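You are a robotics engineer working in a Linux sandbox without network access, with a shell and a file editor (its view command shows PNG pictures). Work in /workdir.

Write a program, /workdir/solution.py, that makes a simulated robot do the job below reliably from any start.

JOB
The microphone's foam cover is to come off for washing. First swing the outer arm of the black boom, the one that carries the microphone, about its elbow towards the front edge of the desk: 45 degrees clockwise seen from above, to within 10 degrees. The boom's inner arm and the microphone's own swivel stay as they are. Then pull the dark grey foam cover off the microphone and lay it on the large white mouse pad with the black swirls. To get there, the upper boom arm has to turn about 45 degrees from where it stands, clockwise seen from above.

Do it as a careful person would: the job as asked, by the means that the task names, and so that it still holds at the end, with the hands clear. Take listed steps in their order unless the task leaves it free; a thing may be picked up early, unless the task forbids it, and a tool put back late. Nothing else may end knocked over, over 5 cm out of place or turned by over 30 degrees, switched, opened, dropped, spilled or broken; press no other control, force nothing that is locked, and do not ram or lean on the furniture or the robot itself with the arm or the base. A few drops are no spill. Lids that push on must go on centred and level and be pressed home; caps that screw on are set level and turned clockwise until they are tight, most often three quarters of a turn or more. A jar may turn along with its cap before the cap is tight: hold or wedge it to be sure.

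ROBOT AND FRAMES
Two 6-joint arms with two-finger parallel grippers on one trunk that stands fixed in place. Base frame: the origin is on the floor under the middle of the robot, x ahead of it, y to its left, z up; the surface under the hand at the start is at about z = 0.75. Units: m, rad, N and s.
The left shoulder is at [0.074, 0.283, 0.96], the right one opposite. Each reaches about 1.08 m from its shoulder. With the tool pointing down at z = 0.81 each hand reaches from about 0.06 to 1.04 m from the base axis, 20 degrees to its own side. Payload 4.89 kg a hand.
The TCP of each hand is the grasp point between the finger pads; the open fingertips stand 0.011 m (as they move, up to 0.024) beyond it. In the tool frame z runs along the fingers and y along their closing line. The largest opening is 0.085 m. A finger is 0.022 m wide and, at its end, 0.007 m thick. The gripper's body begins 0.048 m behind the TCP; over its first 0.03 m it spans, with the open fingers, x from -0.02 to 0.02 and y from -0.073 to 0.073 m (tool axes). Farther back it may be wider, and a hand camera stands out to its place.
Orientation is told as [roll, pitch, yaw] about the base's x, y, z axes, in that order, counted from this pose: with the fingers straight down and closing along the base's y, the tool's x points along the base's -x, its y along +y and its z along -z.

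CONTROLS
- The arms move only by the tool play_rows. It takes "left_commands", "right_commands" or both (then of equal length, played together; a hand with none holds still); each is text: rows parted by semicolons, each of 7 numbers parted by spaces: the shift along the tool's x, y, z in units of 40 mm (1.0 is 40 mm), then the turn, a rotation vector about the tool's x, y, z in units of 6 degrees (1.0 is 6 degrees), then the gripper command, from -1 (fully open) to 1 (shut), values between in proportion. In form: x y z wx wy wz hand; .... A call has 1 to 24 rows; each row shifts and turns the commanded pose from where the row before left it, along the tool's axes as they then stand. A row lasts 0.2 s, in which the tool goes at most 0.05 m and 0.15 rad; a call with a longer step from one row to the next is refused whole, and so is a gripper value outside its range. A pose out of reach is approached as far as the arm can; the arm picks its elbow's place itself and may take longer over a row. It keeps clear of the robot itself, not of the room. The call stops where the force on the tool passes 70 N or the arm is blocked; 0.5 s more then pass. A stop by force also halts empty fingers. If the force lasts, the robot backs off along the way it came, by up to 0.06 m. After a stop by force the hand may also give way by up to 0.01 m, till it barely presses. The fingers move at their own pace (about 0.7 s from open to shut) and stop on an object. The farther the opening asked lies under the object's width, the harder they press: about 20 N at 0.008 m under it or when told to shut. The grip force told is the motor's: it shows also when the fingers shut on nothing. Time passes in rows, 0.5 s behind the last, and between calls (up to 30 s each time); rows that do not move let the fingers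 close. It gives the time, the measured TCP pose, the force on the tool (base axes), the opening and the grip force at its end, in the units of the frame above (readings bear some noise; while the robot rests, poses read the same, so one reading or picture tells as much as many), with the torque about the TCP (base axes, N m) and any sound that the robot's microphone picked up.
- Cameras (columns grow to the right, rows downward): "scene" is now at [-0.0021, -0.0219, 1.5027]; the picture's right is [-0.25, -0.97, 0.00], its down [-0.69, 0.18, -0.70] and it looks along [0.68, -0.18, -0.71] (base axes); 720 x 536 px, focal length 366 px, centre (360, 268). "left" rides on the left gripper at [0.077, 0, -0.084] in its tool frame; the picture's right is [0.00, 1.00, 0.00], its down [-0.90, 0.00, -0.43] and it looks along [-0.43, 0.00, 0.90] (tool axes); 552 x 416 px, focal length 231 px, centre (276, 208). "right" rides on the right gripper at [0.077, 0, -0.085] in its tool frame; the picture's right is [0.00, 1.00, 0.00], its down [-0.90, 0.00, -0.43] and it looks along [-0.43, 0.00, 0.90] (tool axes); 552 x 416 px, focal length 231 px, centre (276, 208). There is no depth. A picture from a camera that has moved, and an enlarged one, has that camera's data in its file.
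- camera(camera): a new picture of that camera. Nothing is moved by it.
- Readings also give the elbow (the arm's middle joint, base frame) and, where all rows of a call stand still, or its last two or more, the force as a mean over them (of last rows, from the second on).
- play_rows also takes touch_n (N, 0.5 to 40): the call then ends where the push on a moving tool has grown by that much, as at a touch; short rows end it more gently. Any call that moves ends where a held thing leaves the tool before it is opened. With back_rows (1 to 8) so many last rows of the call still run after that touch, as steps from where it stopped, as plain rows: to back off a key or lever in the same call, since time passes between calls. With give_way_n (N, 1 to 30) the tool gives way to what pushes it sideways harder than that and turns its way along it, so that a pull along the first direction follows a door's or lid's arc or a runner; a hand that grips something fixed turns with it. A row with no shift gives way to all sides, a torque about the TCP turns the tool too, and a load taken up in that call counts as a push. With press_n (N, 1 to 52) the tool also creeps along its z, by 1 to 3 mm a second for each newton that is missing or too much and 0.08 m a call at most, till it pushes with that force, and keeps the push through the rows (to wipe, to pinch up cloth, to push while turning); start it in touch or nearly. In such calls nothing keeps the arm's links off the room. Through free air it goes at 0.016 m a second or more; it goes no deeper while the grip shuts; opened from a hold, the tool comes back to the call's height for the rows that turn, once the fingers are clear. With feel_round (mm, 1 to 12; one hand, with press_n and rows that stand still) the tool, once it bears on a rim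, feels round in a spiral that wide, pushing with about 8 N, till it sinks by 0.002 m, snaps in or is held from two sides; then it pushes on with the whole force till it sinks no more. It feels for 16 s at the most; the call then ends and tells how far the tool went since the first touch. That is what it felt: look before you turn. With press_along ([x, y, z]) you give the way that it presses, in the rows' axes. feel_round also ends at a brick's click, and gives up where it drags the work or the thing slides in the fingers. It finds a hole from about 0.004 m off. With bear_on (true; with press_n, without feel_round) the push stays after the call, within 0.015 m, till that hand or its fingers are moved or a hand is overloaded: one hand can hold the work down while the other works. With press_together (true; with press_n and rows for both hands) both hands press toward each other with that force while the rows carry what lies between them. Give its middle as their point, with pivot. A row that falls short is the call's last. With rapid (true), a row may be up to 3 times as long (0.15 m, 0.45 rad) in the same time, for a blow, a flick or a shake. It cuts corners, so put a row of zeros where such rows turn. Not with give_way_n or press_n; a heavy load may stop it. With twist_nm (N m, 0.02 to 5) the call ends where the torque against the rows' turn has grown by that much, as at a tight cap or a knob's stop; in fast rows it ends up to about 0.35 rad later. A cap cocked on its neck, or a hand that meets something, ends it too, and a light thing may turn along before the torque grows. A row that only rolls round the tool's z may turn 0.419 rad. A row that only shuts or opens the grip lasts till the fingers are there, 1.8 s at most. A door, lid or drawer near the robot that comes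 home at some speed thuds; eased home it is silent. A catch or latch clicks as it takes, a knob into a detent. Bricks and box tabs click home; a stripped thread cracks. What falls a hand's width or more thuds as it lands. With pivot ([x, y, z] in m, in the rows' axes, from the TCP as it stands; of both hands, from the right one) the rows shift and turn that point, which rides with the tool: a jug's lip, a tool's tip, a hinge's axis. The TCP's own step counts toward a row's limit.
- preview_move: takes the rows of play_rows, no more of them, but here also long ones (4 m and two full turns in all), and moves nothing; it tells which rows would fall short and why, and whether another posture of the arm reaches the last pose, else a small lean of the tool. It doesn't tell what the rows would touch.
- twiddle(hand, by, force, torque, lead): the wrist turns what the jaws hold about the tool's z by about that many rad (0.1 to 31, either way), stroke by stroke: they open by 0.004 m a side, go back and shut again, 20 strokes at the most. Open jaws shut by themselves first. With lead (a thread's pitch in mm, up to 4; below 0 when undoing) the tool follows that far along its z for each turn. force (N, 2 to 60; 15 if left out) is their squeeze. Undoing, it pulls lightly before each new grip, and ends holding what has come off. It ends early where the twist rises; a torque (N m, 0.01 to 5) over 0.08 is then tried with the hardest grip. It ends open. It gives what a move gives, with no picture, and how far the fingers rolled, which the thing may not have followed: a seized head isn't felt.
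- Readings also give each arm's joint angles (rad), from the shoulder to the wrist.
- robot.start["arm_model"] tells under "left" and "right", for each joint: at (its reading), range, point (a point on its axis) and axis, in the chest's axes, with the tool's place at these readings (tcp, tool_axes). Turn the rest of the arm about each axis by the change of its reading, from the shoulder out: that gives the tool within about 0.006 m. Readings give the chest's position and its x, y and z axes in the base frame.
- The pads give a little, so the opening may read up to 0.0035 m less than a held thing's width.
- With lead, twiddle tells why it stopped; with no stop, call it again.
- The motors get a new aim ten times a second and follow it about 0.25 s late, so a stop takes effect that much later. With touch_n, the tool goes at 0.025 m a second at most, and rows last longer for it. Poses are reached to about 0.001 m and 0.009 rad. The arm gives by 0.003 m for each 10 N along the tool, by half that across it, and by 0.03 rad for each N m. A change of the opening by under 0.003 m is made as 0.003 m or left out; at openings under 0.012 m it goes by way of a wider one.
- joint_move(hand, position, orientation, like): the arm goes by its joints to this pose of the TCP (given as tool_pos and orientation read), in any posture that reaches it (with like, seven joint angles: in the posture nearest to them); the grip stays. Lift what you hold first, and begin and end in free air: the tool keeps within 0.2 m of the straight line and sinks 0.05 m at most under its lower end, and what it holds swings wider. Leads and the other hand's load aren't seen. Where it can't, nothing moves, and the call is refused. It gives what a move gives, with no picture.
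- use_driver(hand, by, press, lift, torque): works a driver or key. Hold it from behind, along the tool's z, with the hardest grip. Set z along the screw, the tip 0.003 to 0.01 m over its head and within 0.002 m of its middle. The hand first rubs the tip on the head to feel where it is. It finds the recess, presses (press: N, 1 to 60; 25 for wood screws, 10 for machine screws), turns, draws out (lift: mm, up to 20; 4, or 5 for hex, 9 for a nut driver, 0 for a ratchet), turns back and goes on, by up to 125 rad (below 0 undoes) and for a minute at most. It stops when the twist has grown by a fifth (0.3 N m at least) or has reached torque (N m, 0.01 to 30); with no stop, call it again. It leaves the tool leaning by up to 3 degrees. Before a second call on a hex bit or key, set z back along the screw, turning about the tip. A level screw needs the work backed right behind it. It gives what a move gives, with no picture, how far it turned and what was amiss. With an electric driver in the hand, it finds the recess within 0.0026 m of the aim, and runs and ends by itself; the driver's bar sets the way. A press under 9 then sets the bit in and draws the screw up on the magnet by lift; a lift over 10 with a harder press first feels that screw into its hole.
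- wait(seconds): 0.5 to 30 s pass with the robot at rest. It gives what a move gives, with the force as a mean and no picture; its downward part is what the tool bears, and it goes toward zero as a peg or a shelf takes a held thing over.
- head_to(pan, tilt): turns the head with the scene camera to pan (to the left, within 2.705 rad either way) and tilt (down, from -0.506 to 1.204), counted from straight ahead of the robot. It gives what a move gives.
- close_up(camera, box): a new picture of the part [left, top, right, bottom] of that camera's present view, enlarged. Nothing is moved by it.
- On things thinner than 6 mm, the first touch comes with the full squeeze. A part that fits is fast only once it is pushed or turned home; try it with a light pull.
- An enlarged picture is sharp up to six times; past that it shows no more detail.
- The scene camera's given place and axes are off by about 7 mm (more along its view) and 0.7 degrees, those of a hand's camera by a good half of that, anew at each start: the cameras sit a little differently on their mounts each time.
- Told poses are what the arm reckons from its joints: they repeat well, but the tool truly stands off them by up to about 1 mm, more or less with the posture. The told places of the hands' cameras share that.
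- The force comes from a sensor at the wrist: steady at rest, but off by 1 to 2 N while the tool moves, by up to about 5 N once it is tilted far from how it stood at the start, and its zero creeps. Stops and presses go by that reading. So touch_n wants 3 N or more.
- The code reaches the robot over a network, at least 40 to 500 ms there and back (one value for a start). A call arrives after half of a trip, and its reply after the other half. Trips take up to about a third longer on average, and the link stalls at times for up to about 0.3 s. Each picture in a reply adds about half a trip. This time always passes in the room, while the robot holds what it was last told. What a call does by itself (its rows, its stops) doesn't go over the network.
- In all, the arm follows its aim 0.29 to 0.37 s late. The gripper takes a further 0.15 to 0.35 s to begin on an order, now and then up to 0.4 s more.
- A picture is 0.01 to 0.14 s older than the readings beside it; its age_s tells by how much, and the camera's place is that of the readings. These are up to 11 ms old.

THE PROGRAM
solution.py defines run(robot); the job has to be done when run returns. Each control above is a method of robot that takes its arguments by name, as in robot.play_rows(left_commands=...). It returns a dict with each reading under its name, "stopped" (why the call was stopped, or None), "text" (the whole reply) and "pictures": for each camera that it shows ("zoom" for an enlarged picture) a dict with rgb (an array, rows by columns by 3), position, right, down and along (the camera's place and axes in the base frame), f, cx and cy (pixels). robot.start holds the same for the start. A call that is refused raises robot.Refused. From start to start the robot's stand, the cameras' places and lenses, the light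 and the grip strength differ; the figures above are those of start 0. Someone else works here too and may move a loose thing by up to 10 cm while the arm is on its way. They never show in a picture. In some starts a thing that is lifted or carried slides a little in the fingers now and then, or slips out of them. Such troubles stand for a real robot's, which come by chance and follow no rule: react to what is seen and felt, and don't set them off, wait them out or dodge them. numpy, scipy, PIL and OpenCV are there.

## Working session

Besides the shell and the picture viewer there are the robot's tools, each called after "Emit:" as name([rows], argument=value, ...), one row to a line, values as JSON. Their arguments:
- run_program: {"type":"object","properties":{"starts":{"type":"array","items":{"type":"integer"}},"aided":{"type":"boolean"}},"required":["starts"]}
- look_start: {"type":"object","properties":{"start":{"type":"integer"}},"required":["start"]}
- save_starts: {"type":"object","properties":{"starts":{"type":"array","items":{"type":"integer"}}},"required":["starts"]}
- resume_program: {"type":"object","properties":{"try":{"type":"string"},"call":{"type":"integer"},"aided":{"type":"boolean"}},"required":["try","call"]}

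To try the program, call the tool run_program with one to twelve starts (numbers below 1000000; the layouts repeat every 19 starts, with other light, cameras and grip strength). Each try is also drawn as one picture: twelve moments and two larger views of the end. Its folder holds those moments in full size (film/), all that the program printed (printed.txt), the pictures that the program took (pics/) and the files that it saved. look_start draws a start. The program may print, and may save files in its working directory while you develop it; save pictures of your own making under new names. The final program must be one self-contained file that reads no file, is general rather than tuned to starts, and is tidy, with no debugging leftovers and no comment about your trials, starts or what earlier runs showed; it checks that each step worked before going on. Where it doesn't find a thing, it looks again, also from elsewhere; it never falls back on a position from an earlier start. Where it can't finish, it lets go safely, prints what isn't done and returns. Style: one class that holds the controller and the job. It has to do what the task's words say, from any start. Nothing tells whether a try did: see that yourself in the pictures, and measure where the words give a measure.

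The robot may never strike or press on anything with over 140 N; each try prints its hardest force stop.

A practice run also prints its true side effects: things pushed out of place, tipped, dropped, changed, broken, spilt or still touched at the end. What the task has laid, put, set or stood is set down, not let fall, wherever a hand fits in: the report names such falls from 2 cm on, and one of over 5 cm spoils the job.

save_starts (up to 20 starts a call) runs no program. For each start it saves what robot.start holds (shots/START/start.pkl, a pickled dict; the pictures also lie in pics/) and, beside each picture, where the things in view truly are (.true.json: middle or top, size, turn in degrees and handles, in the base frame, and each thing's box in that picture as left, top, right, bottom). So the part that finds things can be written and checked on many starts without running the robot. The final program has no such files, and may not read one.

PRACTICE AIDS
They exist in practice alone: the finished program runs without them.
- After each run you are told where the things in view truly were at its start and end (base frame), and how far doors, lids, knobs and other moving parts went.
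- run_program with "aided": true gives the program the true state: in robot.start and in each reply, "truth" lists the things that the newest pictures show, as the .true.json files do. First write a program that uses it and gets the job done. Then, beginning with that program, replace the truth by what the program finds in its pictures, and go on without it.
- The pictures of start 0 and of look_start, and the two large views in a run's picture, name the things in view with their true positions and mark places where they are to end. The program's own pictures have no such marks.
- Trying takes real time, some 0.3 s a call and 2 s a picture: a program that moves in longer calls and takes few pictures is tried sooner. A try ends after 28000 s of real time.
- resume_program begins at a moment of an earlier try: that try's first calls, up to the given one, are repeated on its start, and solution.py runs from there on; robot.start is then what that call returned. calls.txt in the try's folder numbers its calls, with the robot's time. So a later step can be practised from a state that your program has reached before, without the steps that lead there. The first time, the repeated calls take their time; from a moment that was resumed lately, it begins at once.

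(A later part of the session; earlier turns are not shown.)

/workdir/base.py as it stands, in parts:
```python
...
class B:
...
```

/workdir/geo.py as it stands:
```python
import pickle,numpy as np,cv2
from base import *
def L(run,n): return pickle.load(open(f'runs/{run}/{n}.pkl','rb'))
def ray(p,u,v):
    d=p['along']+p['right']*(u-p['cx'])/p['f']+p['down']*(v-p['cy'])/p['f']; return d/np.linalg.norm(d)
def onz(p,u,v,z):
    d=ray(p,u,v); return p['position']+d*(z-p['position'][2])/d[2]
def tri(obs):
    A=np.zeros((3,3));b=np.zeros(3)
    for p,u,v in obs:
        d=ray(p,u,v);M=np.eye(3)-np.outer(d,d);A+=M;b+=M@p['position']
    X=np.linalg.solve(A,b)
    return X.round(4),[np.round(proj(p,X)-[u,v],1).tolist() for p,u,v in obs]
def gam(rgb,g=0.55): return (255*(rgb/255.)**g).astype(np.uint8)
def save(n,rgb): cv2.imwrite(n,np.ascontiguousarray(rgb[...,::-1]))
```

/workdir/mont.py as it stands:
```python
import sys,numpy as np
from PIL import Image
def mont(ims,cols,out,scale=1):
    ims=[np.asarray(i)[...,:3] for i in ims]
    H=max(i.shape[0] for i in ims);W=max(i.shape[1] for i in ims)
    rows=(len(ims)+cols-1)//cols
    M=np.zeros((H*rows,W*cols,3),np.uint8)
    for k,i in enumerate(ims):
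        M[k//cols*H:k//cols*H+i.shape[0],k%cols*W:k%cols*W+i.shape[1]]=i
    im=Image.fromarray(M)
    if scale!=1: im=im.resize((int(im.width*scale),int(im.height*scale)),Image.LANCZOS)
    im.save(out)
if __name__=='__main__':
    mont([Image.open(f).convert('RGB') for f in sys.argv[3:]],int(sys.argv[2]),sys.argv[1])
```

Emit:
run_program(starts=[0])

```text
start 0: the program ran to its end; ended at 55 s after 50 calls; force stops 0; side effects: none; picture: runs/003_start0/film.png
truly, at the start (base frame, m): upper boom arm middle [0.771, 0.102, 0.902], turned to 0.0 degrees (shut 0.0, open 60.0); foam windscreen middle [0.66, -0.126, 1.011], turned -88.0 degrees; mouse pad surface top [0.76, -0.459, 0.754], turned -90.0 degrees; share call key middle [0.634, 0.35, 1.174], slid to -0.0 (shut 0.0, open 0.002); leave call key middle [0.642, 0.326, 1.219], slid to -0.0 (shut 0.0, open 0.002); hand call key middle [0.643, 0.325, 1.194], slid to -0.0 (shut 0.0, open 0.002); next call key middle [0.643, 0.325, 1.175], slid to -0.0 (shut 0.0, open 0.002); script speed dial middle [0.688, 0.305, 1.245], turned to 200.0 degrees (shut 0.0, open 270.0); stream volume dial middle [0.693, 0.311, 1.214], turned to 200.0 degrees (shut 0.0, open 270.0); fill light dial middle [0.683, 0.299, 1.276], turned to 200.0 degrees (shut 0.0, open 270.0); alert volume dial middle [0.698, 0.317, 1.183], turned to 200.0 degrees (shut 0.0, open 270.0); key light dial middle [0.678, 0.293, 1.307], turned to 200.0 degrees (shut 0.0, open 270.0); cam on deck key middle [0.749, 0.272, 1.229], slid to -0.0 (shut 0.0, open 0.002); key light deck key middle [0.745, 0.267, 1.253], slid to -0.0 (shut 0.0, open 0.002); alert deck key middle [0.752, 0.276, 1.206], slid to -0.0 (shut 0.0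, open 0.002); guest deck key middle [0.741, 0.263, 1.277], slid to -0.0 (shut 0.0, open 0.002)
truly, at the end (base frame, m): upper boom arm middle [0.771, 0.102, 0.902], turned to 0.0 degrees (shut 0.0, open 60.0); foam windscreen middle [0.66, -0.126, 1.011], turned -88.0 degrees; microphone middle [0.687, -0.121, 0.953], turned to -0.0 degrees (shut 0.0, open -45.0); mute call key middle [0.633, 0.351, 1.193], slid to -0.0 (shut 0.0, open 0.002); join call key middle [0.633, 0.351, 1.218], slid to -0.0 (shut 0.0, open 0.002); share call key middle [0.634, 0.35, 1.174], slid to -0.0 (shut 0.0, open 0.002); hand call key middle [0.643, 0.325, 1.194], slid to -0.0 (shut 0.0, open 0.002); leave call key middle [0.642, 0.326, 1.219], slid to -0.0 (shut 0.0, open 0.002); next call key middle [0.643, 0.325, 1.175], slid to -0.0 (shut 0.0, open 0.002); forward arrow key middle [0.669, -0.171, 0.776], slid to -0.0 (shut 0.0, open 0.003); down arrow key middle [0.669, -0.152, 0.776], slid to -0.0 (shut 0.0, open 0.003); back arrow key middle [0.669, -0.133, 0.776], slid to -0.0 (shut 0.0, open 0.003); up arrow key middle [0.688, -0.152, 0.778], slid to -0.0 (shut 0.0, open 0.003); fn key middle [0.669, -0.104, 0.776], slid to -0.0 (shut 0.0, open 0.003); second shift key middle [0.688, -0.114, 0.778], slid to -0.0 (shut 0.0, open 0.003); stream volume dial middle [0.693, 0.311, 1.214], turned to 200.0 degrees (shut 0.0, open 270.0)
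truly, parts that move: upper boom arm turns from 0 (shut) to 60 (open) degrees: 0 at the start, 0 to 0 on the way, 0 at the end; share call key slides from 0 (shut) to 2 (open) mm: -0 at the start, -0 to -0 on the way, -0 at the end; leave call key slides from 0 (shut) to 2 (open) mm: -0 at the start, -0 to -0 on the way, -0 at the end; hand call key slides from 0 (shut) to 2 (open) mm: -0 at the start, -0 to -0 on the way, -0 at the end; next call key slides from 0 (shut) to 2 (open) mm: -0 at the start, -0 to -0 on the way, -0 at the end; script speed dial turns from 0 (shut) to 270 (open) degrees: 200 at the start, 200 to 200 on the way, 200 at the end; stream volume dial turns from 0 (shut) to 270 (open) degrees: 200 at the start, 200 to 200 on the way, 200 at the end; fill light dial turns from 0 (shut) to 270 (open) degrees: 200 at the start, 200 to 200 on the way, 200 at the end
49, 0.0, 2.424, 3.939, 2.438, 0.01]
t 11.1 left [0.4304, 0.1789, 1.1663] [-0.9, -1.566, 1.257] F [1.1, 2.1, 1.1] T [-0.16, 0.26, -0.2] w 0.0852 0.0 J [0.768, 0.206, 0.0, 2.272, 4.04, 2.695, 0.012]
t 13.9 left [0.4473, 0.2885, 1.0618] [0.014, -1.423, 0.026] F [1.7, 1.1, 0.8] T [-0.11, 0.26, -0.09] w 0.0852 0.1 J [0.047, 0.127, 0.0, 2.793, 4.342, 1.658, 0.01]
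t 16.5 left [0.4793, 0.3, 0.9998] [0.014, -1.066, 0.096] F [1.5, 0.7, 0.4] T [-0.13, 0.24, -0.04] w 0.0852 0.1 J [0.045, 0.002, 0.0, 2.704, 3.766, 1.709, 0.07]
t 19.1 left [0.5008, 0.2003, 1.1009] [-0.002, -0.913, 0.009] F [1.5, 0.6, -0.2] T [-0.12, 0.21, -0.05] w 0.0852 0.0 J [0.311, -0.222, 0.0, 2.337, 3.004, 1.819, 0.199]
t 22.1 left [0.451, 0.3996, 1.0996] [-0.004, -0.661, 0.079] F [1.1, 0.1, -0.4] T [-0.04, 0.16, 0.03] w 0.0852 0.1 J [-0.454, -0.668, 0.0, 2.398, 2.354, 1.34, -0.302]
t 25.1 left [0.3506, 0.4501, 1.1993] [0.0, -0.003, 0.002] F [-0.1, -0.2, 0.0] T [0.04, 0.01, -0.02] w 0.0852 0.1 J [-0.581, -0.534, 0.0, 1.806, 1.276, 1.569, -0.581]
t 28.8 right [0.4498, -0.0998, 1.1997] [0.004, -1.465, 0.779] F [2.3, -1.3, 2.6] T [-0.27, 0.27, 0.37] w 0.0852 0.1 J [0.073, -0.208, 0.0, 2.466, 3.69, 0.867, -0.091]
t 31.4 right [0.5499, -0.0, 1.2008] [0.012, -1.3, 0.777] F [1.4, -0.7, 2.2] T [-0.22, 0.26, 0.22] w 0.0852 0.0 J [0.333, 0.077, 0.0, 2.07, 3.417, 1.133, -0.127]
t 34.2 right [0.6602, 0.0203, 1.1496] [-0.002, -0.74, 0.817] F [0.3, 0.0, 1.2] T [-0.12, 0.12, 0.06] w 0.0852 0.1 J [0.351, 0.271, 0.0, 1.569, 2.525, 1.265, -0.354]
t 36.9 right [0.7202, 0.0494, 1.121] [0.0, -0.395, 0.927] F [0.6, -0.2, 0.8] T [-0.04, 0.08, 0.05] w 0.0852 0.0 J [0.393, 0.553, 0.0, 1.045, 1.944, 1.374, -0.499]
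t 39.5 right [0.6596, -0.0493, 1.2001] [-0.014, -0.098, 0.897] F [0.1, 0.2, -0.1] T [-0.04, 0.04, 0.0] w 0.0852 0.0 J [0.349, 0.456, 0.0, 0.881, 1.428, 1.531, -0.546]
t 44.3 right [0.66, -0.0804, 1.1998] [0.047, -0.04, -0.899] F [0.0, 0.5, 0.1] T [-0.06, 0.0, 0.01] w 0.0852 0.0 J [0.328, 0.445, 0.0, 0.89, 1.391, 1.592, 1.223]
t 47.9 right [0.5505, -0.0496, 1.1496] [-0.005, -0.601, -0.002] F [1.0, 0.1, 0.4] T [0.0, 0.13, 0.04] w 0.0852 0.1 J [0.546, 0.061, 0.0, 1.728, 2.318, 1.874, 0.466]
t 51.1 right [0.4804, -0.05, 1.0004] [0.024, -1.344, -0.061] F [1.7, -0.4, 1.5] T [-0.01, 0.22, 0.08] w 0.0852 0.0 J [0.792, 0.545, 0.0, 2.213, 4.0, 2.372, 0.246]
t 54.1 right [0.478, -0.2495, 1.0493] [-0.016, -1.265, 0.653] F [1.7, -0.5, 1.5] T [-0.13, 0.24, 0.21] w 0.0852 0.1 J [-0.464, -0.136, 0.0, 2.761, 3.587, 0.555, -0.539]
```

```bash
cd /workdir; python3 - <<'E'
from geo import *
from mont import mont
R='003_start0'
def lab(n):
    im=gam(L(R,n)['rgb'],0.7).copy(); cv2.putText(im,n,(5,20),0,0.7,(255,0,0),2); return im
mont([lab('v%02d'%i) for i in range(1,10)],3,'pics/m1.png')
mont([lab(n) for n in ['v10','v10z','v11','v11z','v12z','v13z','v14z','v15z','v16z']],3,'pics/m2.png')
E
head -30 runs/003_start0/printed.txt | cut -c1-220
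```

```text
t 2.7 right [0.349, -0.3991, 1.1994] [0.005, -0.002, 0.0] F [0.3, 0.2, 0.5] T [-0.04, 0.06, 0.01] w 0.0852 0.1 J [-0.414, -0.538, 0.0, 1.806, 1.267, 1.566, -0.414]
t 5.6 left [0.4465, 0.3644, 1.2014] [-0.059, -0.977, -0.117] F [1.3, 0.2, 0.0] T [-0.07, 0.18, -0.01] w 0.0852 0.0 J [-0.688, -0.881, 0.0, 2.356, 2.232, 0.878, -0.553]
taken dict_keys(['stopped', 'text', 'taken', 'pictures'])
t 8.8 left [0.4198, 0.2202, 1.2009] [-0.951, -1.564, 1.188] F [1.1, 1.6, 1.1] T [-0.13, 0.26, -0.14] w 0.0852 0.0 J [0.63, -0.049, 0.0, 2.424, 3.939, 2.438, 0.01]
t 11.1 left [0.4304, 0.1789, 1.1663] [-0.9, -1.566, 1.257] F [1.1, 2.1, 1.1] T [-0.16, 0.26, -0.2] w 0.0852 0.0 J [0.768, 0.206, 0.0, 2.272, 4.04, 2.695, 0.012]
t 13.9 left [0.4473, 0.2885, 1.0618] [0.014, -1.423, 0.026] F [1.7, 1.1, 0.8] T [-0.11, 0.26, -0.09] w 0.0852 0.1 J [0.047, 0.127, 0.0, 2.793, 4.342, 1.658, 0.01]
t 16.5 left [0.4793, 0.3, 0.9998] [0.014, -1.066, 0.096] F [1.5, 0.7, 0.4] T [-0.13, 0.24, -0.04] w 0.0852 0.1 J [0.045, 0.002, 0.0, 2.704, 3.766, 1.709, 0.07]
t 19.1 left [0.5008, 0.2003, 1.1009] [-0.002, -0.913, 0.009] F [1.5, 0.6, -0.2] T [-0.12, 0.21, -0.05] w 0.0852 0.0 J [0.311, -0.222, 0.0, 2.337, 3.004, 1.819, 0.199]
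t 22.1 left [0.451, 0.3996, 1.0996] [-0.004, -0.661, 0.079] F [1.1, 0.1, -0.4] T [-0.04, 0.16, 0.03] w 0.0852 0.1 J [-0.454, -0.668, 0.0, 2.398, 2.354, 1.34, -0.302]
t 25.1 left [0.3506, 0.4501, 1.1993] [0.0, -0.003, 0.002] F [-0.1, -0.2, 0.0] T [0.04, 0.01, -0.02] w 0.0852 0.1 J [-0.581, -0.534, 0.0, 1.806, 1.276, 1.569, -0.581]
t 28.8 right [0.4498, -0.0998, 1.1997] [0.004, -1.465, 0.779] F [2.3, -1.3, 2.6] T [-0.27, 0.27, 0.37] w 0.0852 0.1 J [0.073, -0.208, 0.0, 2.466, 3.69, 0.867, -0.091]
t 31.4 right [0.5499, -0.0, 1.2008] [0.012, -1.3, 0.777] F [1.4, -0.7, 2.2] T [-0.22, 0.26, 0.22] w 0.0852 0.0 J [0.333, 0.077, 0.0, 2.07, 3.417, 1.133, -0.127]
t 34.2 right [0.6602, 0.0203, 1.1496] [-0.002, -0.74, 0.817] F [0.3, 0.0, 1.2] T [-0.12, 0.12, 0.06] w 0.0852 0.1 J [0.351, 0.271, 0.0, 1.569, 2.525, 1.265, -0.354]
t 36.9 right [0.7202, 0.0494, 1.121] [0.0, -0.395, 0.927] F [0.6, -0.2, 0.8] T [-0.04, 0.08, 0.05] w 0.0852 0.0 J [0.393, 0.553, 0.0, 1.045, 1.944, 1.374, -0.499]
t 39.5 right [0.6596, -0.0493, 1.2001] [-0.014, -0.098, 0.897] F [0.1, 0.2, -0.1] T [-0.04, 0.04, 0.0] w 0.0852 0.0 J [0.349, 0.456, 0.0, 0.881, 1.428, 1.531, -0.546]
t 44.3 right [0.66, -0.0804, 1.1998] [0.047, -0.04, -0.899] F [0.0, 0.5, 0.1] T [-0.06, 0.0, 0.01] w 0.0852 0.0 J [0.328, 0.445, 0.0, 0.89, 1.391, 1.592, 1.223]
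t 47.9 right [0.5505, -0.0496, 1.1496] [-0.005, -0.601, -0.002] F [1.0, 0.1, 0.4] T [0.0, 0.13, 0.04] w 0.0852 0.1 J [0.546, 0.061, 0.0, 1.728, 2.318, 1.874, 0.466]
t 51.1 right [0.4804, -0.05, 1.0004] [0.024, -1.344, -0.061] F [1.7, -0.4, 1.5] T [-0.01, 0.22, 0.08] w 0.0852 0.0 J [0.792, 0.545, 0.0, 2.213, 4.0, 2.372, 0.246]
t 54.1 right [0.478, -0.2495, 1.0493] [-0.016, -1.265, 0.653] F [1.7, -0.5, 1.5] T [-0.13, 0.24, 0.21] w 0.0852 0.1 J [-0.464, -0.136, 0.0, 2.761, 3.587, 0.555, -0.539]
```

View /workdir/pics/m1.png

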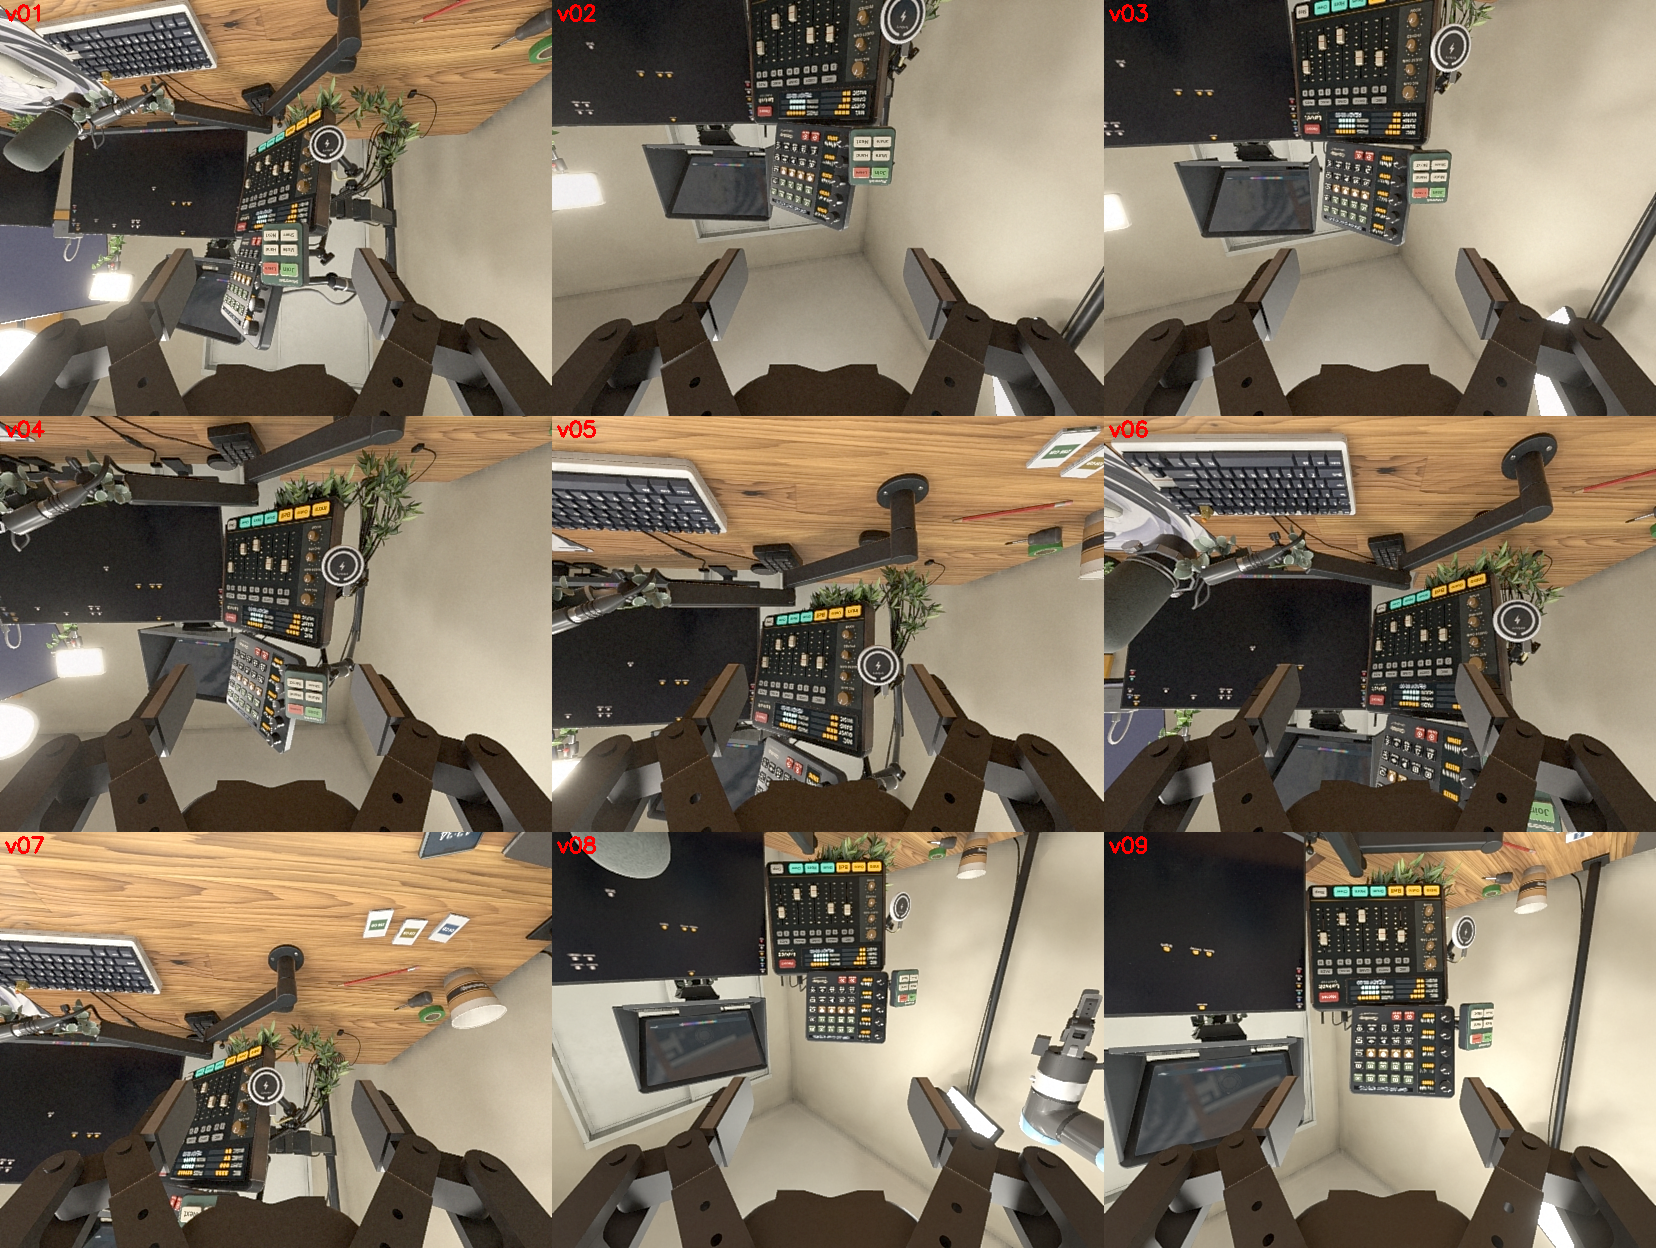

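View /workdir/pics/m2.png

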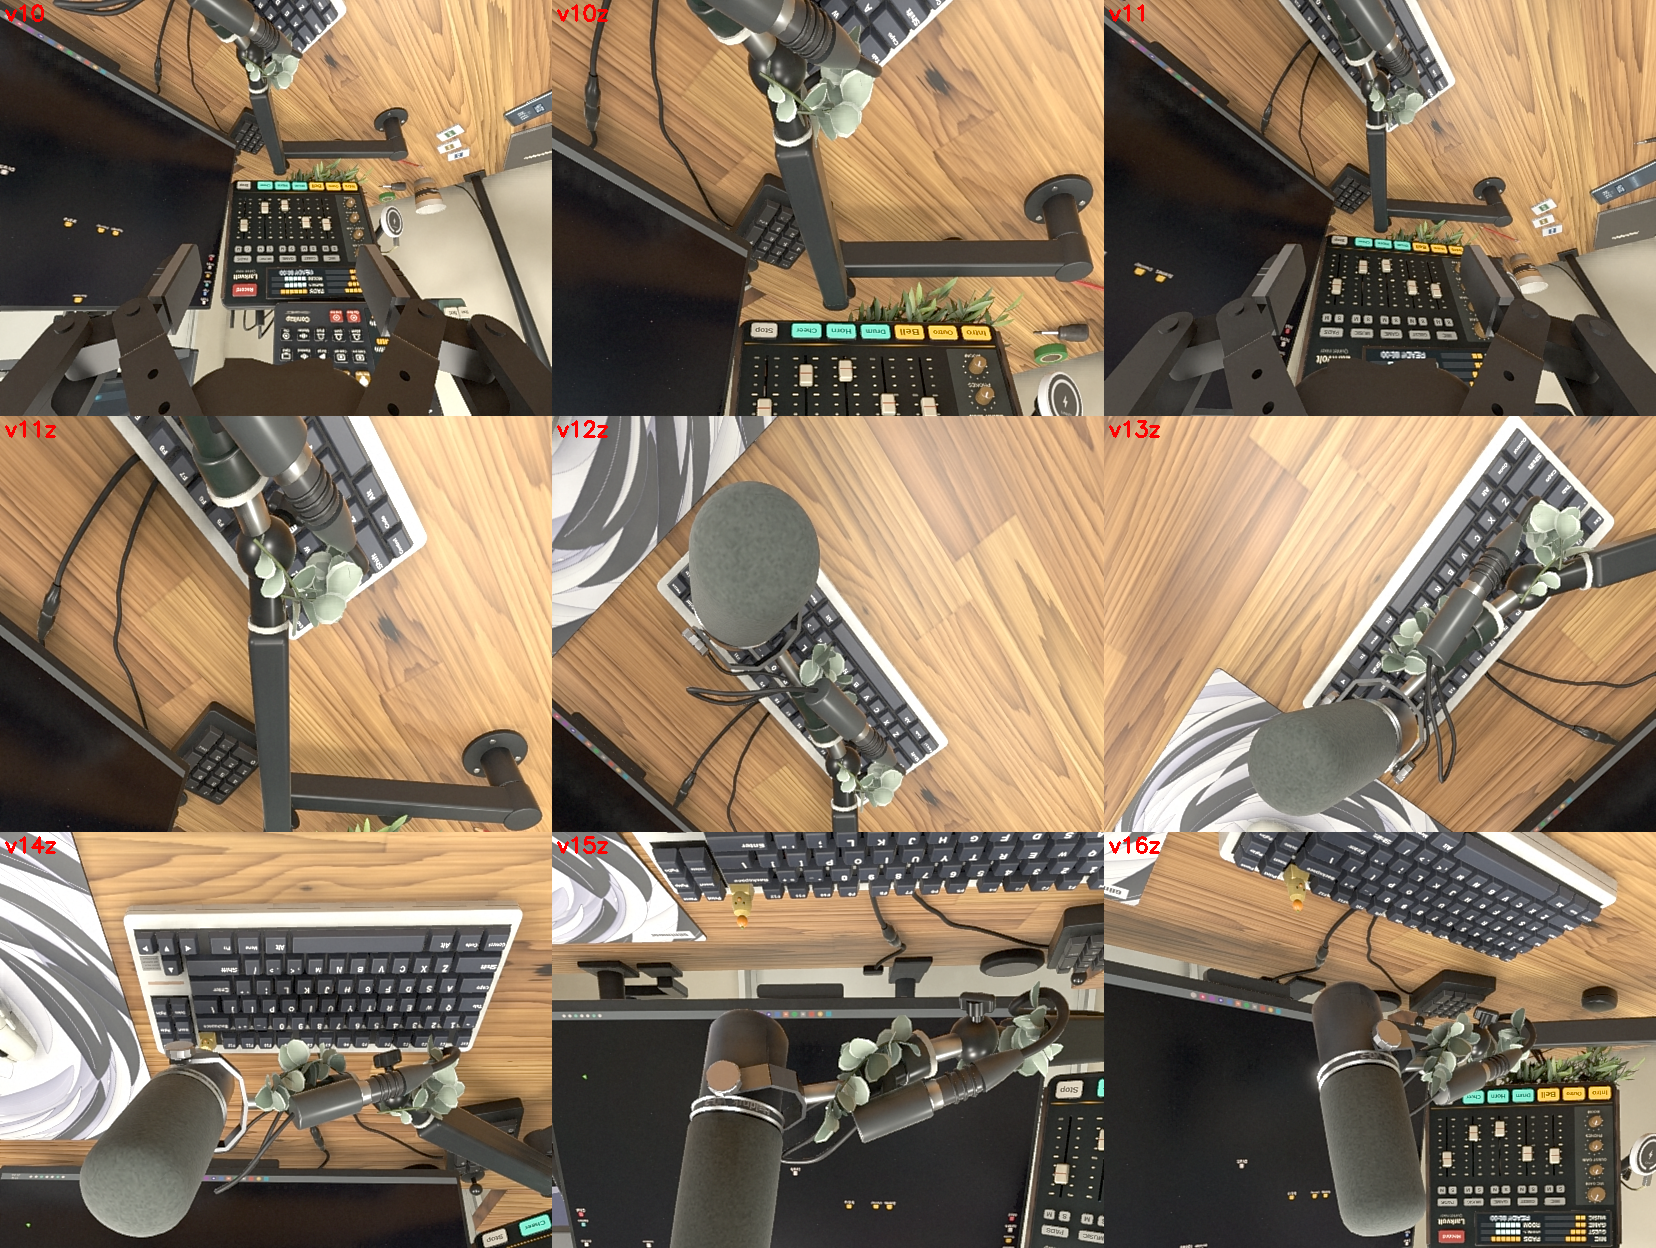

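```bash
cd /workdir; cat > ba.py <<'E'
from geo import *
from scipy.optimize import least_squares
import itertools,sys
def corr(p,x):
    A=np.stack([p['right'],p['down'],p['along']],1)
    U,_,V=np.linalg.svd(A);A=U@V
    q=dict(p); q['position']=p['position']+A@x[:3]; B=A@Rot.from_rotvec(x[3:6]).as_matrix()
    q['right'],q['down'],q['along']=B.T
    return q
def rays(p,uv):
    d=p['along']+np.outer((uv[:,0]-p['cx'])/p['f'],p['right'])+np.outer((uv[:,1]-p['cy'])/p['f'],p['down'])
    return d/np.linalg.norm(d,axis=1)[:,None]
def epi(a,b,ua,ub):
    da,db=rays(a,ua),rays(b,ub); t=b['position']-a['position']; t=t/np.linalg.norm(t)
    na=np.cross(t,da); nb=np.cross(t,db)
    return np.sum(na*db,1)/np.sqrt(np.sum(na**2,1)+np.sum(nb**2,1))
def tri2(a,b,ua,ub):
    da,db=rays(a,ua),rays(b,ub); t=b['position']-a['position']
    c=np.sum(da*db,1); s=(da@t-c*(db@t))/(1-c*c); r=(c*(da@t)-db@t)/(1-c*c)
    return (a['position']+da*s[:,None]+b['position']+db*r[:,None])/2,s,r,np.degrees(np.arccos(c))
if __name__=='__main__':
    V=[L('003_start0','v%02d%s'%(i,z)) for i in range(1,17) for z in ['','z']]
    for n in ['r0','r1','r2','r3','r4']:
        for z in ['','z']:
            p=L('002_start0',n+z);p['hand']='right';V.append(p)
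    for n in ['s0','z_all','z_mic','z_elbow']:
        p=L('002_start0',n);p['hand']='scene';V.append(p)
    sift=cv2.SIFT_create(contrastThreshold=0.02,enable_precise_upscale=True)
    F=[]
    for p in V:
        g=cv2.cvtColor(gam(p['rgb'],0.7),cv2.COLOR_RGB2GRAY); m=np.full(g.shape,255,np.uint8)
        if p['hand']!='scene': m[int(p['cy']+p['f']*0.14):]=0
        k,d=sift.detectAndCompute(g,m); F.append((np.array([q.pt for q in k])+0.5,d))
    M=[]
    for i,j in itertools.combinations(range(len(V)),2):
        if np.linalg.norm(V[i]['position']-V[j]['position'])<0.03: continue
        ms=[m for m,n in cv2.BFMatcher().knnMatch(F[i][1],F[j][1],k=2) if m.distance<0.7*n.distance]
        if len(ms)<8: continue
        ua=F[i][0][[m.queryIdx for m in ms]];ub=F[j][0][[m.trainIdx for m in ms]]
        e=epi(V[i],V[j],ua,ub);X,s,r,an=tri2(V[i],V[j],ua,ub);ok=(abs(e)<0.04)&(s>0.08)&(r>0.08)
        if ok.sum()>=8: M.append((i,j,ua[ok],ub[ok]))
    print(len(M),sum(len(m[2]) for m in M))
    H={'left':0,'right':6,'scene':12}
    def res(x):
        W=[corr(p,x[H[p['hand']]:][:6]) for p in V]
        return np.concatenate([epi(W[i],W[j],a,b) for i,j,a,b in M])*300
    x=np.zeros(18)
    for sc in [3,1,0.4]:
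        o=least_squares(res,x,loss='cauchy',f_scale=sc,x_scale=0.01);x=o.x
        print(np.median(abs(o.fun)),(x.reshape(3,6)*[1e3,1e3,1e3,57.3,57.3,57.3]).round(2))
    W=[corr(p,x[H[p['hand']]:][:6]) for p in V]
    P=[]
    for i,j,a,b in M:
        e=epi(W[i],W[j],a,b)*300;X,s,r,an=tri2(W[i],W[j],a,b);ok=(abs(e)<0.5)&(an>10)
        col=V[i]['rgb'][a[:,1].astype(int),a[:,0].astype(int)]
        P.append(np.hstack([X,col])[ok])
    np.save('cloud.npy',np.vstack(P)); np.save('he0.npy',x)
    P=np.vstack(P); im=np.full((1000,1800,3),255,np.uint8)
    for k in np.arange(-1,2,0.1):
        cv2.line(im,(int((0.6-k)*900),0),(int((0.6-k)*900),1000),(220,220,220)); cv2.line(im,(0,int((1.3-k)*900)),(1800,int((1.3-k)*900)),(220,220,220))
    for p in P[np.argsort(P[:,2])]:
        c=cv2.applyColorMap(np.uint8([[np.clip((p[2]-0.74)/0.7*255,0,255)]]),cv2.COLORMAP_JET)[0,0].tolist()
        cv2.circle(im,(int((0.6-p[1])*900),int((1.3-p[0])*900)),1,c,-1)
    cv2.imwrite('pics/m1.png',im[:,:1200])
    d=P[(abs(P[:,2]-0.75)<0.01)&(P[:,0]<0.64)]; print('desk',np.percentile(d[:,2],[10,50,90]))
E
time python3 ba.py
```

```text
471 14716
0.22089718121194615 [[  2.78   0.16  -5.35   0.32  -0.38   0.16]
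 [ -0.21   1.6   -5.59   0.13  -0.47  -0.07]
 [ -8.23  11.13 -11.87   0.24  -1.09   0.07]]
0.20227253098223413 [[ 1.710e+00 -1.000e-02 -5.320e+00  3.300e-01 -2.300e-01  2.100e-01]
 [ 1.100e-01  1.680e+00 -5.530e+00  1.400e-01 -5.100e-01 -7.000e-02]
 [-8.180e+00  4.000e+00 -1.189e+01 -1.500e-01 -1.130e+00 -4.000e-02]]
0.19960482631250331 [[  1.32  -0.05  -5.3    0.33  -0.18   0.23]
 [  0.25   1.78  -5.54   0.15  -0.52  -0.08]
 [ -8.29   2.   -11.9   -0.26  -1.13  -0.07]]
desk [0.74905183 0.75039664 0.75316894]
real	0m36.923s
user	0m47.270s
sys	0m0.873s
```

View /workdir/pics/m1.png

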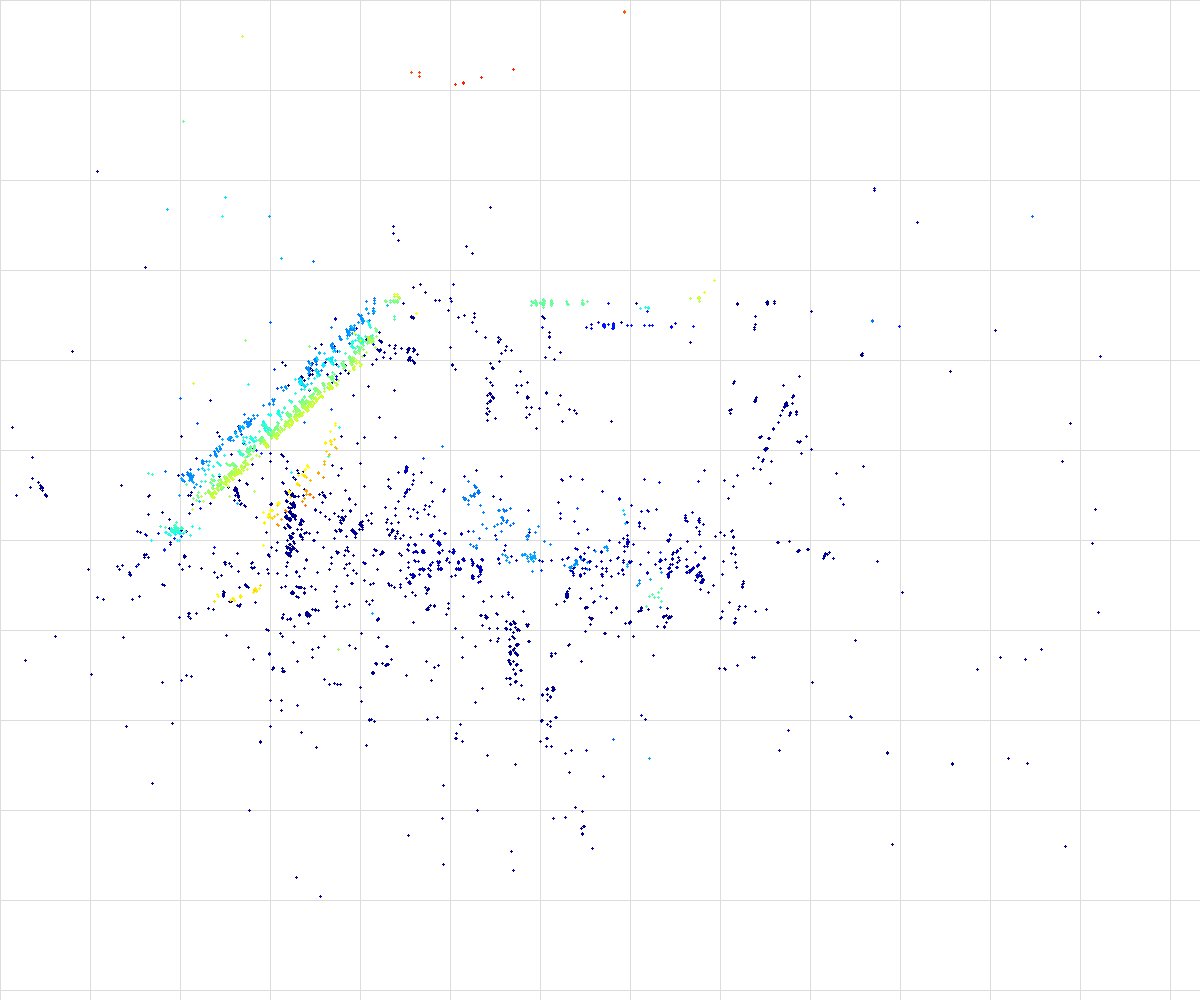

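```bash
cd /workdir; cat > views.py <<'E'
from ba import *
x0=np.load('he0.npy');H={'left':0,'right':6,'scene':12}
def V(n):
    if n[0]=='v': p=L('003_start0',n)
    else:
        p=L('002_start0',n); p['hand']='right' if n[0]=='r' else 'scene'
    return corr(p,x0[H[p['hand']]:][:6])
E
python3 - <<'E'
from views import *
np.set_printoptions(suppress=True,precision=4)
def o(n,u,v): return (V(n),u%552,v%416)
for n,a,b in [('mix br',(1307,885),(223,520)),('mix bl',(1447,885),(337,498)),('mix tr',(1307,1008),(221,630)),('mix tl',(1448,1003),(330,645)),
 ('deck br',(1351,1008),(237,634)),('deck bl',(1454,1006),(293,660)),('deck tr',(1351,1094),(224,712)),('deck tl',(1454,1097),(288,750)),
 ('call br',(1462,1005),(286,666)),('call bl',(1494,1008),(328,666)),('call tr',(1462,1048),(286,718)),('call tl',(1492,1046),(325,722)),('puck',(1466,932),(342,566))]:
    print(n,tri([o('v09',*a),o('v04',*b)]))
print('tele br',tri([o('v08',765,1000),o('v03',1316,160)]), tri([o('v08',620,1008),o('v03',1175,163)]))
print('tele tr',tri([o('v08',769,1070),o('v03',1315,232)]), tri([o('v08',640,1092),o('v03',1200,236)]))
print('post top',tri([o('v10z',1074,269),o('v11z',520,821),o('v07',287,1003),o('v06',1540,513)]))
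print('plate',tri([o('v10z',1058,201),o('v11z',494,753),o('v07',287,959),o('v06',1527,456)]))
print('ball',tri([o('v10z',775,68),o('v11z',265,548),o('v15z',977,1037),o('v13z',1532,585)]))
print('bar end',tri([o('v10z',795,152),o('v11z',268,641),o('v13z',1598,567)]))
print('yoke knob',tri([o('v15z',723,1079),o('v16z',1388,1034),o('v14z',180,1046)]))
print('xlr end',tri([o('v15z',862,1122),o('v14z',296,1112),o('v13z',1433,651),o('v12z',813,690)]))
print('mic bottom',tri([o('v15z',749,1030),o('v16z',1343,1000)]))
E
```

```text
mix br (array([0.9503, 0.1835, 0.9164]), [[-0.1, -0.4], [0.1, 0.3]])
mix bl (array([0.7559, 0.4009, 0.9107]), [[-0.1, -0.6], [0.2, 0.7]])
mix tr (array([0.9262, 0.1602, 1.1746]), [[2.1, 4.0], [-1.4, -3.3]])
mix tl (array([0.7406, 0.4001, 1.1572]), [[-0.1, -0.2], [0.1, 0.2]])
deck br (array([0.8515, 0.2141, 1.1679]), [[0.4, 0.9], [-0.3, -0.8]])
deck bl (array([0.6869, 0.3258, 1.1608]), [[-0.3, -0.5], [0.2, 0.7]])
deck tr (array([0.8076, 0.1797, 1.3351]), [[2.3, 3.9], [-0.6, -3.9]])
deck tl (array([0.6746, 0.318 , 1.3324]), [[-0.9, -1.3], [0.1, 1.8]])
call br (array([0.6645, 0.3125, 1.1591]), [[-0.1, -0.2], [0.1, 0.3]])
call bl (array([0.6367, 0.3718, 1.157 ]), [[-2.6, -4.7], [1.5, 7.0]])
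call tr (array([0.6556, 0.3112, 1.239 ]), [[1.8, 2.3], [-0.6, -3.4]])
call tl (array([0.629 , 0.3679, 1.2346]), [[-0.4, -0.5], [0.1, 0.8]])
puck (array([0.7082, 0.4015, 1.0139]), [[-0.0, -0.2], [0.1, 0.2]])
tele br (array([1.0603, 0.208 , 1.2532]), [[-0.4, -1.3], [0.3, 1.5]]) (array([ 1.0856, -0.1445,  1.2349]), [[-0.3, -0.7], [0.3, 0.6]])
tele tr (array([1.0196, 0.175 , 1.477 ]), [[-0.7, -1.7], [0.4, 1.9]]) (array([ 1.095 , -0.1548,  1.4572]), [[0.1, 0.1], [-0.0, -0.1]])
post top (array([0.6848, 0.4392, 0.8567]), [[-1.3, 3.4], [1.8, -0.9], [0.5, -2.4], [-2.2, 1.7]])
plate (array([0.683 , 0.4391, 0.752 ]), [[-0.5, -2.0], [0.0, 0.4], [-0.6, 0.1], [1.7, 0.6]])
ball (array([0.7253, 0.0419, 0.8975]), [[2.9, -1.2], [0.6, 4.6], [-1.5, -0.0], [-1.6, 2.2]])
bar end (array([0.7517, 0.0802, 0.9122]), [[0.0, -0.6], [1.8, -0.3], [0.8, 1.6]])
yoke knob (array([ 0.6497, -0.1203,  0.9284]), [[-0.4, -1.1], [1.0, 0.2], [-0.5, 1.1]])
xlr end (array([ 0.6853, -0.0402,  0.9544]), [[-2.6, -1.1], [0.7, -0.0], [-0.3, 3.3], [3.9, 2.2]])
mic bottom (array([ 0.7134, -0.1174,  0.8918]), [[-0.4, -1.3], [0.1, 1.2]])
```

```bash
cd /workdir; cat > clear.py <<'E'
import numpy as np
from scipy.spatial.transform import Rotation as Rot
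def Rz(a): return Rot.from_rotvec([0,0,a]).as_matrix()
def quad(a,b,c,d,n=16):
    a,b,c,d=map(np.array,(a,b,c,d));t=np.linspace(0,1,n)
    return np.array([(a*(1-u)+b*u)*(1-v)+(c*(1-u)+d*u)*v for u in t for v in t])
def seg(a,b,r,n=10): return np.array([[*(np.array(a)*(1-t)+np.array(b)*t),r] for t in np.linspace(0,1,n)])
def wr(P,r): return np.hstack([P,np.full((len(P),1),r)])
FIX={'mixer':wr(quad([.95,.1835,.916],[.756,.401,.911],[.926,.16,1.175],[.7406,.40,1.157]),0.012),
'deck':wr(quad([.8515,.214,1.168],[.687,.326,1.161],[.8076,.18,1.335],[.6746,.305,1.332]),0.006),
'dials':seg([.677,.291,1.307],[.697,.315,1.183],.012),
'call':wr(quad([.655,.3125,1.159],[.632,.372,1.157],[.652,.311,1.239],[.629,.368,1.235],6),0.005),
'puck':np.array([[.708,.4015,1.014,.04]]),
'mon':wr(quad([.945,.17,.79],[.945,-.5,.79],[.97,.17,1.17],[.97,-.5,1.17],20),0.01),
'inner':seg([.684,.439,.84],[.881,.257,.85],.022,20)}
PIV=np.array([.881,.257,0]);AZ=np.radians(-126.0)
AX=np.array([-.42,-.072,.904]);FC=np.array([.66,-.126,1.011])
MOV={'foam':seg(FC-AX*.05,FC+AX*.03,.031),'mic':seg(FC-AX*.13,FC-AX*.05,.04),
'xlr':seg([.685,-.04,.954],[.69,.06,.91],.014),'stem':seg([.7253,.042,.8975],[.69,-.08,.93],.018)}
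def arm(h,p,R,flip=1):
    s=1 if h=='left' else -1
    B=np.array([.06,.42*s,.96]); z=R[:,2]; C=p-.242*z
    d=C[:2]-B[:2]; D=np.linalg.norm(d)
    if D<.14: return None
    b=np.arctan2(d[1],d[0])+s*np.arcsin(.134/D)
    e=np.array([np.cos(b),np.sin(b),0]); n=s*np.array([np.sin(b),-np.cos(b),0])
    a=np.cross(n,z)*s*flip; sn=np.linalg.norm(a); a/=sn
    P6=C-.1*a; P5=P6-.127*n; S=B+.007*n; v=P5-S; L=np.linalg.norm(v)
    if L>.812: return None
    u=v/L; w=np.cross(u,n)*s*-1
    if w[2]<0: w=-w
    x=(.425**2-.392**2+L*L)/2/L; E=S+u*x+w*np.sqrt(max(0,.425**2-x*x))
    cam=p+R@[.077,0,-.084]
    caps={'upper':(B+.138*n,E+.131*n,.055),'elbow':(E,E+.14*n,.058),'fore':(E,P5,.043),'w1':(P5-.02*n,P5+.12*n,.043),'w2':(P6-.015*a,C,.043),
      'w3':(C-.02*z,p-.11*z,.043),'body':(p+R@[0,.052,-.07],p+R@[0,-.052,-.07],.024),'cam':(cam+R@[.004,0,-.012],cam+R@[.004,0,-.03],.024),'brk':(cam+R@[0,0,-.03],p+R@[.03,0,-.13],.012)}
    return caps,L,sn,a
def dist(caps,obs):
    best=(9,'','')
    for cn,(a,b,r) in caps.items():
        d=b-a
        for on,O in obs.items():
            t=np.clip((O[:,:3]-a)@d/(d@d),0,1); m=(np.linalg.norm(O[:,:3]-a-t[:,None]*d,axis=1)-O[:,3]).min()-r
            if m<best[0]: best=(round(m,3),cn,on)
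    return best
def env(off,sw):
    o={k:v+[*off,0,0] for k,v in FIX.items()}
    for k,v in MOV.items():
        w=v.copy(); w[:,:3]=(v[:,:3]-PIV)@Rz(-sw).T+PIV+[*off,0]; o[k]=w
    return o
OFFS=[(0,0),(-.05,.1),(-.05,.05)]
def barpose(off,sw,r,tilt,side,roll=0):
    u=np.array([np.cos(AZ-sw),np.sin(AZ-sw),0]); p=PIV+[*off,0]+r*u+[0,0,.881+.08*r+.005]
    z=-np.sin(tilt)*u-np.cos(tilt)*np.array([0,0,1.]); x=(np.cos(tilt)*u-np.sin(tilt)*np.array([0,0,1.]))*side
    R=np.stack([x,np.cross(z,x),z],1)
    return p,Rot.from_rotvec(u*roll).as_matrix()@R
if __name__=='__main__':
  import itertools
  out=[]
  for h,flip,r,tilt,side,roll in itertools.product(['left','right'],[1,-1],[.13,.16,.19],[-10,0,10,20,30,40],[1,-1],[0]):
    worst=(9,);Lm=0
    for off in OFFS:
        for sw in [0,12,24,36,48]:
            p,R=barpose(off,np.radians(sw),r,np.radians(tilt),side,np.radians(roll)); A=arm(h,p,R,flip)
            if A is None: worst=(-9,);break
            d=dist(A[0],env(off,np.radians(sw)))+(off,sw); Lm=max(Lm,A[1])
            if d[0]<worst[0]: worst=d
    out.append((worst,h,flip,r,tilt,side,roll,round(Lm,3)))
  for o in sorted(out,key=lambda o:-o[0][0])[:30]: print(o)
  print(arm('left',np.array([.5028,.3318,1.2059]),np.diag([-1.,1,-1]))[0])
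  print(arm('right',np.array([.3789,-.0823,1.2287]),np.diag([-1.,1,-1]))[0])
E
python3 clear.py | sed 's/np.float64//g'
```

```text
(((0.032), 'w2', 'foam', (-0.05, 0.1), 48), 'left', 1, 0.13, 30, -1, 0, (0.669))
(((0.024), 'w1', 'call', (0, 0), 12), 'left', 1, 0.16, 20, -1, 0, (0.675))
(((0.02), 'w2', 'foam', (-0.05, 0.1), 48), 'left', 1, 0.19, 20, -1, 0, (0.672))
(((0.015), 'fore', 'call', (0, 0), 12), 'left', 1, 0.13, 20, 1, 0, (0.679))
(((0.015), 'fore', 'call', (0, 0), 12), 'left', 1, 0.13, 20, -1, 0, (0.679))
(((0.014), 'cam', 'xlr', (0, 0), 0), 'left', 1, 0.16, 20, 1, 0, (0.675))
(((0.006), 'w2', 'foam', (-0.05, 0.1), 48), 'left', 1, 0.16, 30, -1, 0, (0.666))
(((0.003), 'cam', 'stem', (0, 0), 0), 'left', 1, 0.13, 30, 1, 0, (0.669))
(((0.003), 'w2', 'xlr', (-0.05, 0.1), 48), 'left', 1, 0.13, 40, -1, 0, (0.661))
(((0.002), 'w1', 'call', (0, 0), 24), 'left', 1, 0.19, 10, 1, 0, (0.68))
(((0.002), 'w1', 'call', (0, 0), 24), 'left', 1, 0.19, 10, -1, 0, (0.68))
(((-0.002), 'cam', 'xlr', (0, 0), 0), 'left', 1, 0.19, 20, 1, 0, (0.672))
(((-0.003), 'fore', 'foam', (0, 0), 0), 'right', 1, 0.19, 20, 1, 0, (0.806))
(((-0.003), 'fore', 'foam', (0, 0), 0), 'right', 1, 0.19, 20, -1, 0, (0.806))
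(((-0.004), 'cam', 'xlr', (0, 0), 0), 'left', 1, 0.16, 30, 1, 0, (0.666))
(((-0.011), 'w1', 'call', (0, 0), 24), 'left', 1, 0.16, 10, 1, 0, (0.685))
(((-0.011), 'w1', 'call', (0, 0), 24), 'left', 1, 0.16, 10, -1, 0, (0.685))
(((-0.014), 'w2', 'foam', (-0.05, 0.1), 48), 'left', 1, 0.16, 40, -1, 0, (0.659))
(((-0.017), 'w2', 'foam', (-0.05, 0.1), 48), 'left', 1, 0.19, 30, -1, 0, (0.664))
(((-0.019), 'cam', 'stem', (0, 0), 0), 'left', 1, 0.13, 40, 1, 0, (0.661))
(((-0.02), 'fore', 'call', (0, 0), 12), 'left', 1, 0.13, 10, 1, 0, (0.69))
(((-0.02), 'fore', 'call', (0, 0), 12), 'left', 1, 0.13, 10, -1, 0, (0.69))
(((-0.022), 'cam', 'stem', (0, 0), 0), 'left', 1, 0.16, 40, 1, 0, (0.659))
(((-0.022), 'cam', 'xlr', (0, 0), 0), 'left', 1, 0.19, 30, 1, 0, (0.664))
(((-0.027), 'w2', 'foam', (-0.05, 0.1), 48), 'left', 1, 0.19, 40, -1, 0, (0.659))
(((-0.032), 'w1', 'call', (0, 0), 24), 'left', 1, 0.19, 0, 1, 0, (0.69))
(((-0.032), 'w1', 'call', (0, 0), 24), 'left', 1, 0.19, 0, -1, 0, (0.69))
(((-0.033), 'fore', 'foam', (0, 0), 0), 'right', 1, 0.16, 30, 1, 0, (0.8))
(((-0.033), 'fore', 'foam', (0, 0), 0), 'right', 1, 0.16, 30, -1, 0, (0.8))
(((-0.034), 'cam', 'xlr', (0, 0), 0), 'left', 1, 0.19, 40, 1, 0, (0.659))
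{'upper': (array([0.07442428, 0.28275591, 0.96      ]), array([0.01956294, 0.27699001, 1.38140478]), 0.055), 'elbow': (array([0.00587033, 0.40727245, 1.38140478]), array([0.02050366, 0.26803931, 1.38140478]), 0.058), 'fore': (array([0.00587033, 0.40727245, 1.38140478]), array([0.39007324, 0.44765197, 1.4479    ]), 0.043), 'w1': (array([0.38798277, 0.46754241, 1.4479    ]), array([0.40261609, 0.32830928, 1.4479    ]), 0.043), 'w2': (array([0.38842993, 0.31977977, 1.4479    ]), array([0.5028, 0.3318, 1.4479]), 0.043), 'w3': (array([0.5028, 0.3318, 1.4679]), array([0.5028, 0.3318, 1.3159]), 0.043), 'body': (array([0.5028, 0.3838, 1.2759]), array([0.5028, 0.2798, 1.2759]), 0.024), 'cam': (array([0.4218, 0.3318, 1.3019]), array([0.4218, 0.3318, 1.3199]), 0.024), 'brk': (array([0.4258, 0.3318, 1.3199]), array([0.4728, 0.3318, 1.3359]), 0.012)}
{'upper': (array([-0.00873301, -0.30033474,  0.96      ]), array([-0.04117827, -0.31897056,  1.38334975]), 0.055), 'elbow': (array([ 0.02406829, -0.43256584,  1.38334975]), array([-0.04566086, -0.31116631,  1.38334975]), 0.058), 'fore': (array([ 0.02406829, -0.43256584,  1.38334975]), array([ 0.35544034, -0.24223325,  1.4707    ]), 0.043), 'w1': (array([ 0.36540164, -0.25957604,  1.4707    ]), array([ 0.2956725 , -0.13817651,  1.4707    ]), 0.043), 'w2': (array([ 0.27917895, -0.13957751,  1.4707    ]), array([ 0.3789, -0.0823,  1.4707]), 0.043), 'w3': (array([ 0.3789, -0.0823,  1.4907]), array([ 0.3789, -0.0823,  1.3387]), 0.043), 'body': (array([ 0.3789, -0.0303,  1.2987]), array([ 0.3789, -0.1343,  1.2987]), 0.024), 'cam': (array([ 0.2979, -0.0823,  1.3247]), array([ 0.2979, -0.0823,  1.3427]), 0.024), 'brk': (array([ 0.3019, -0.0823,  1.3427]), array([ 0.3489, -0.0823,  1.3587]), 0.012)}
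```

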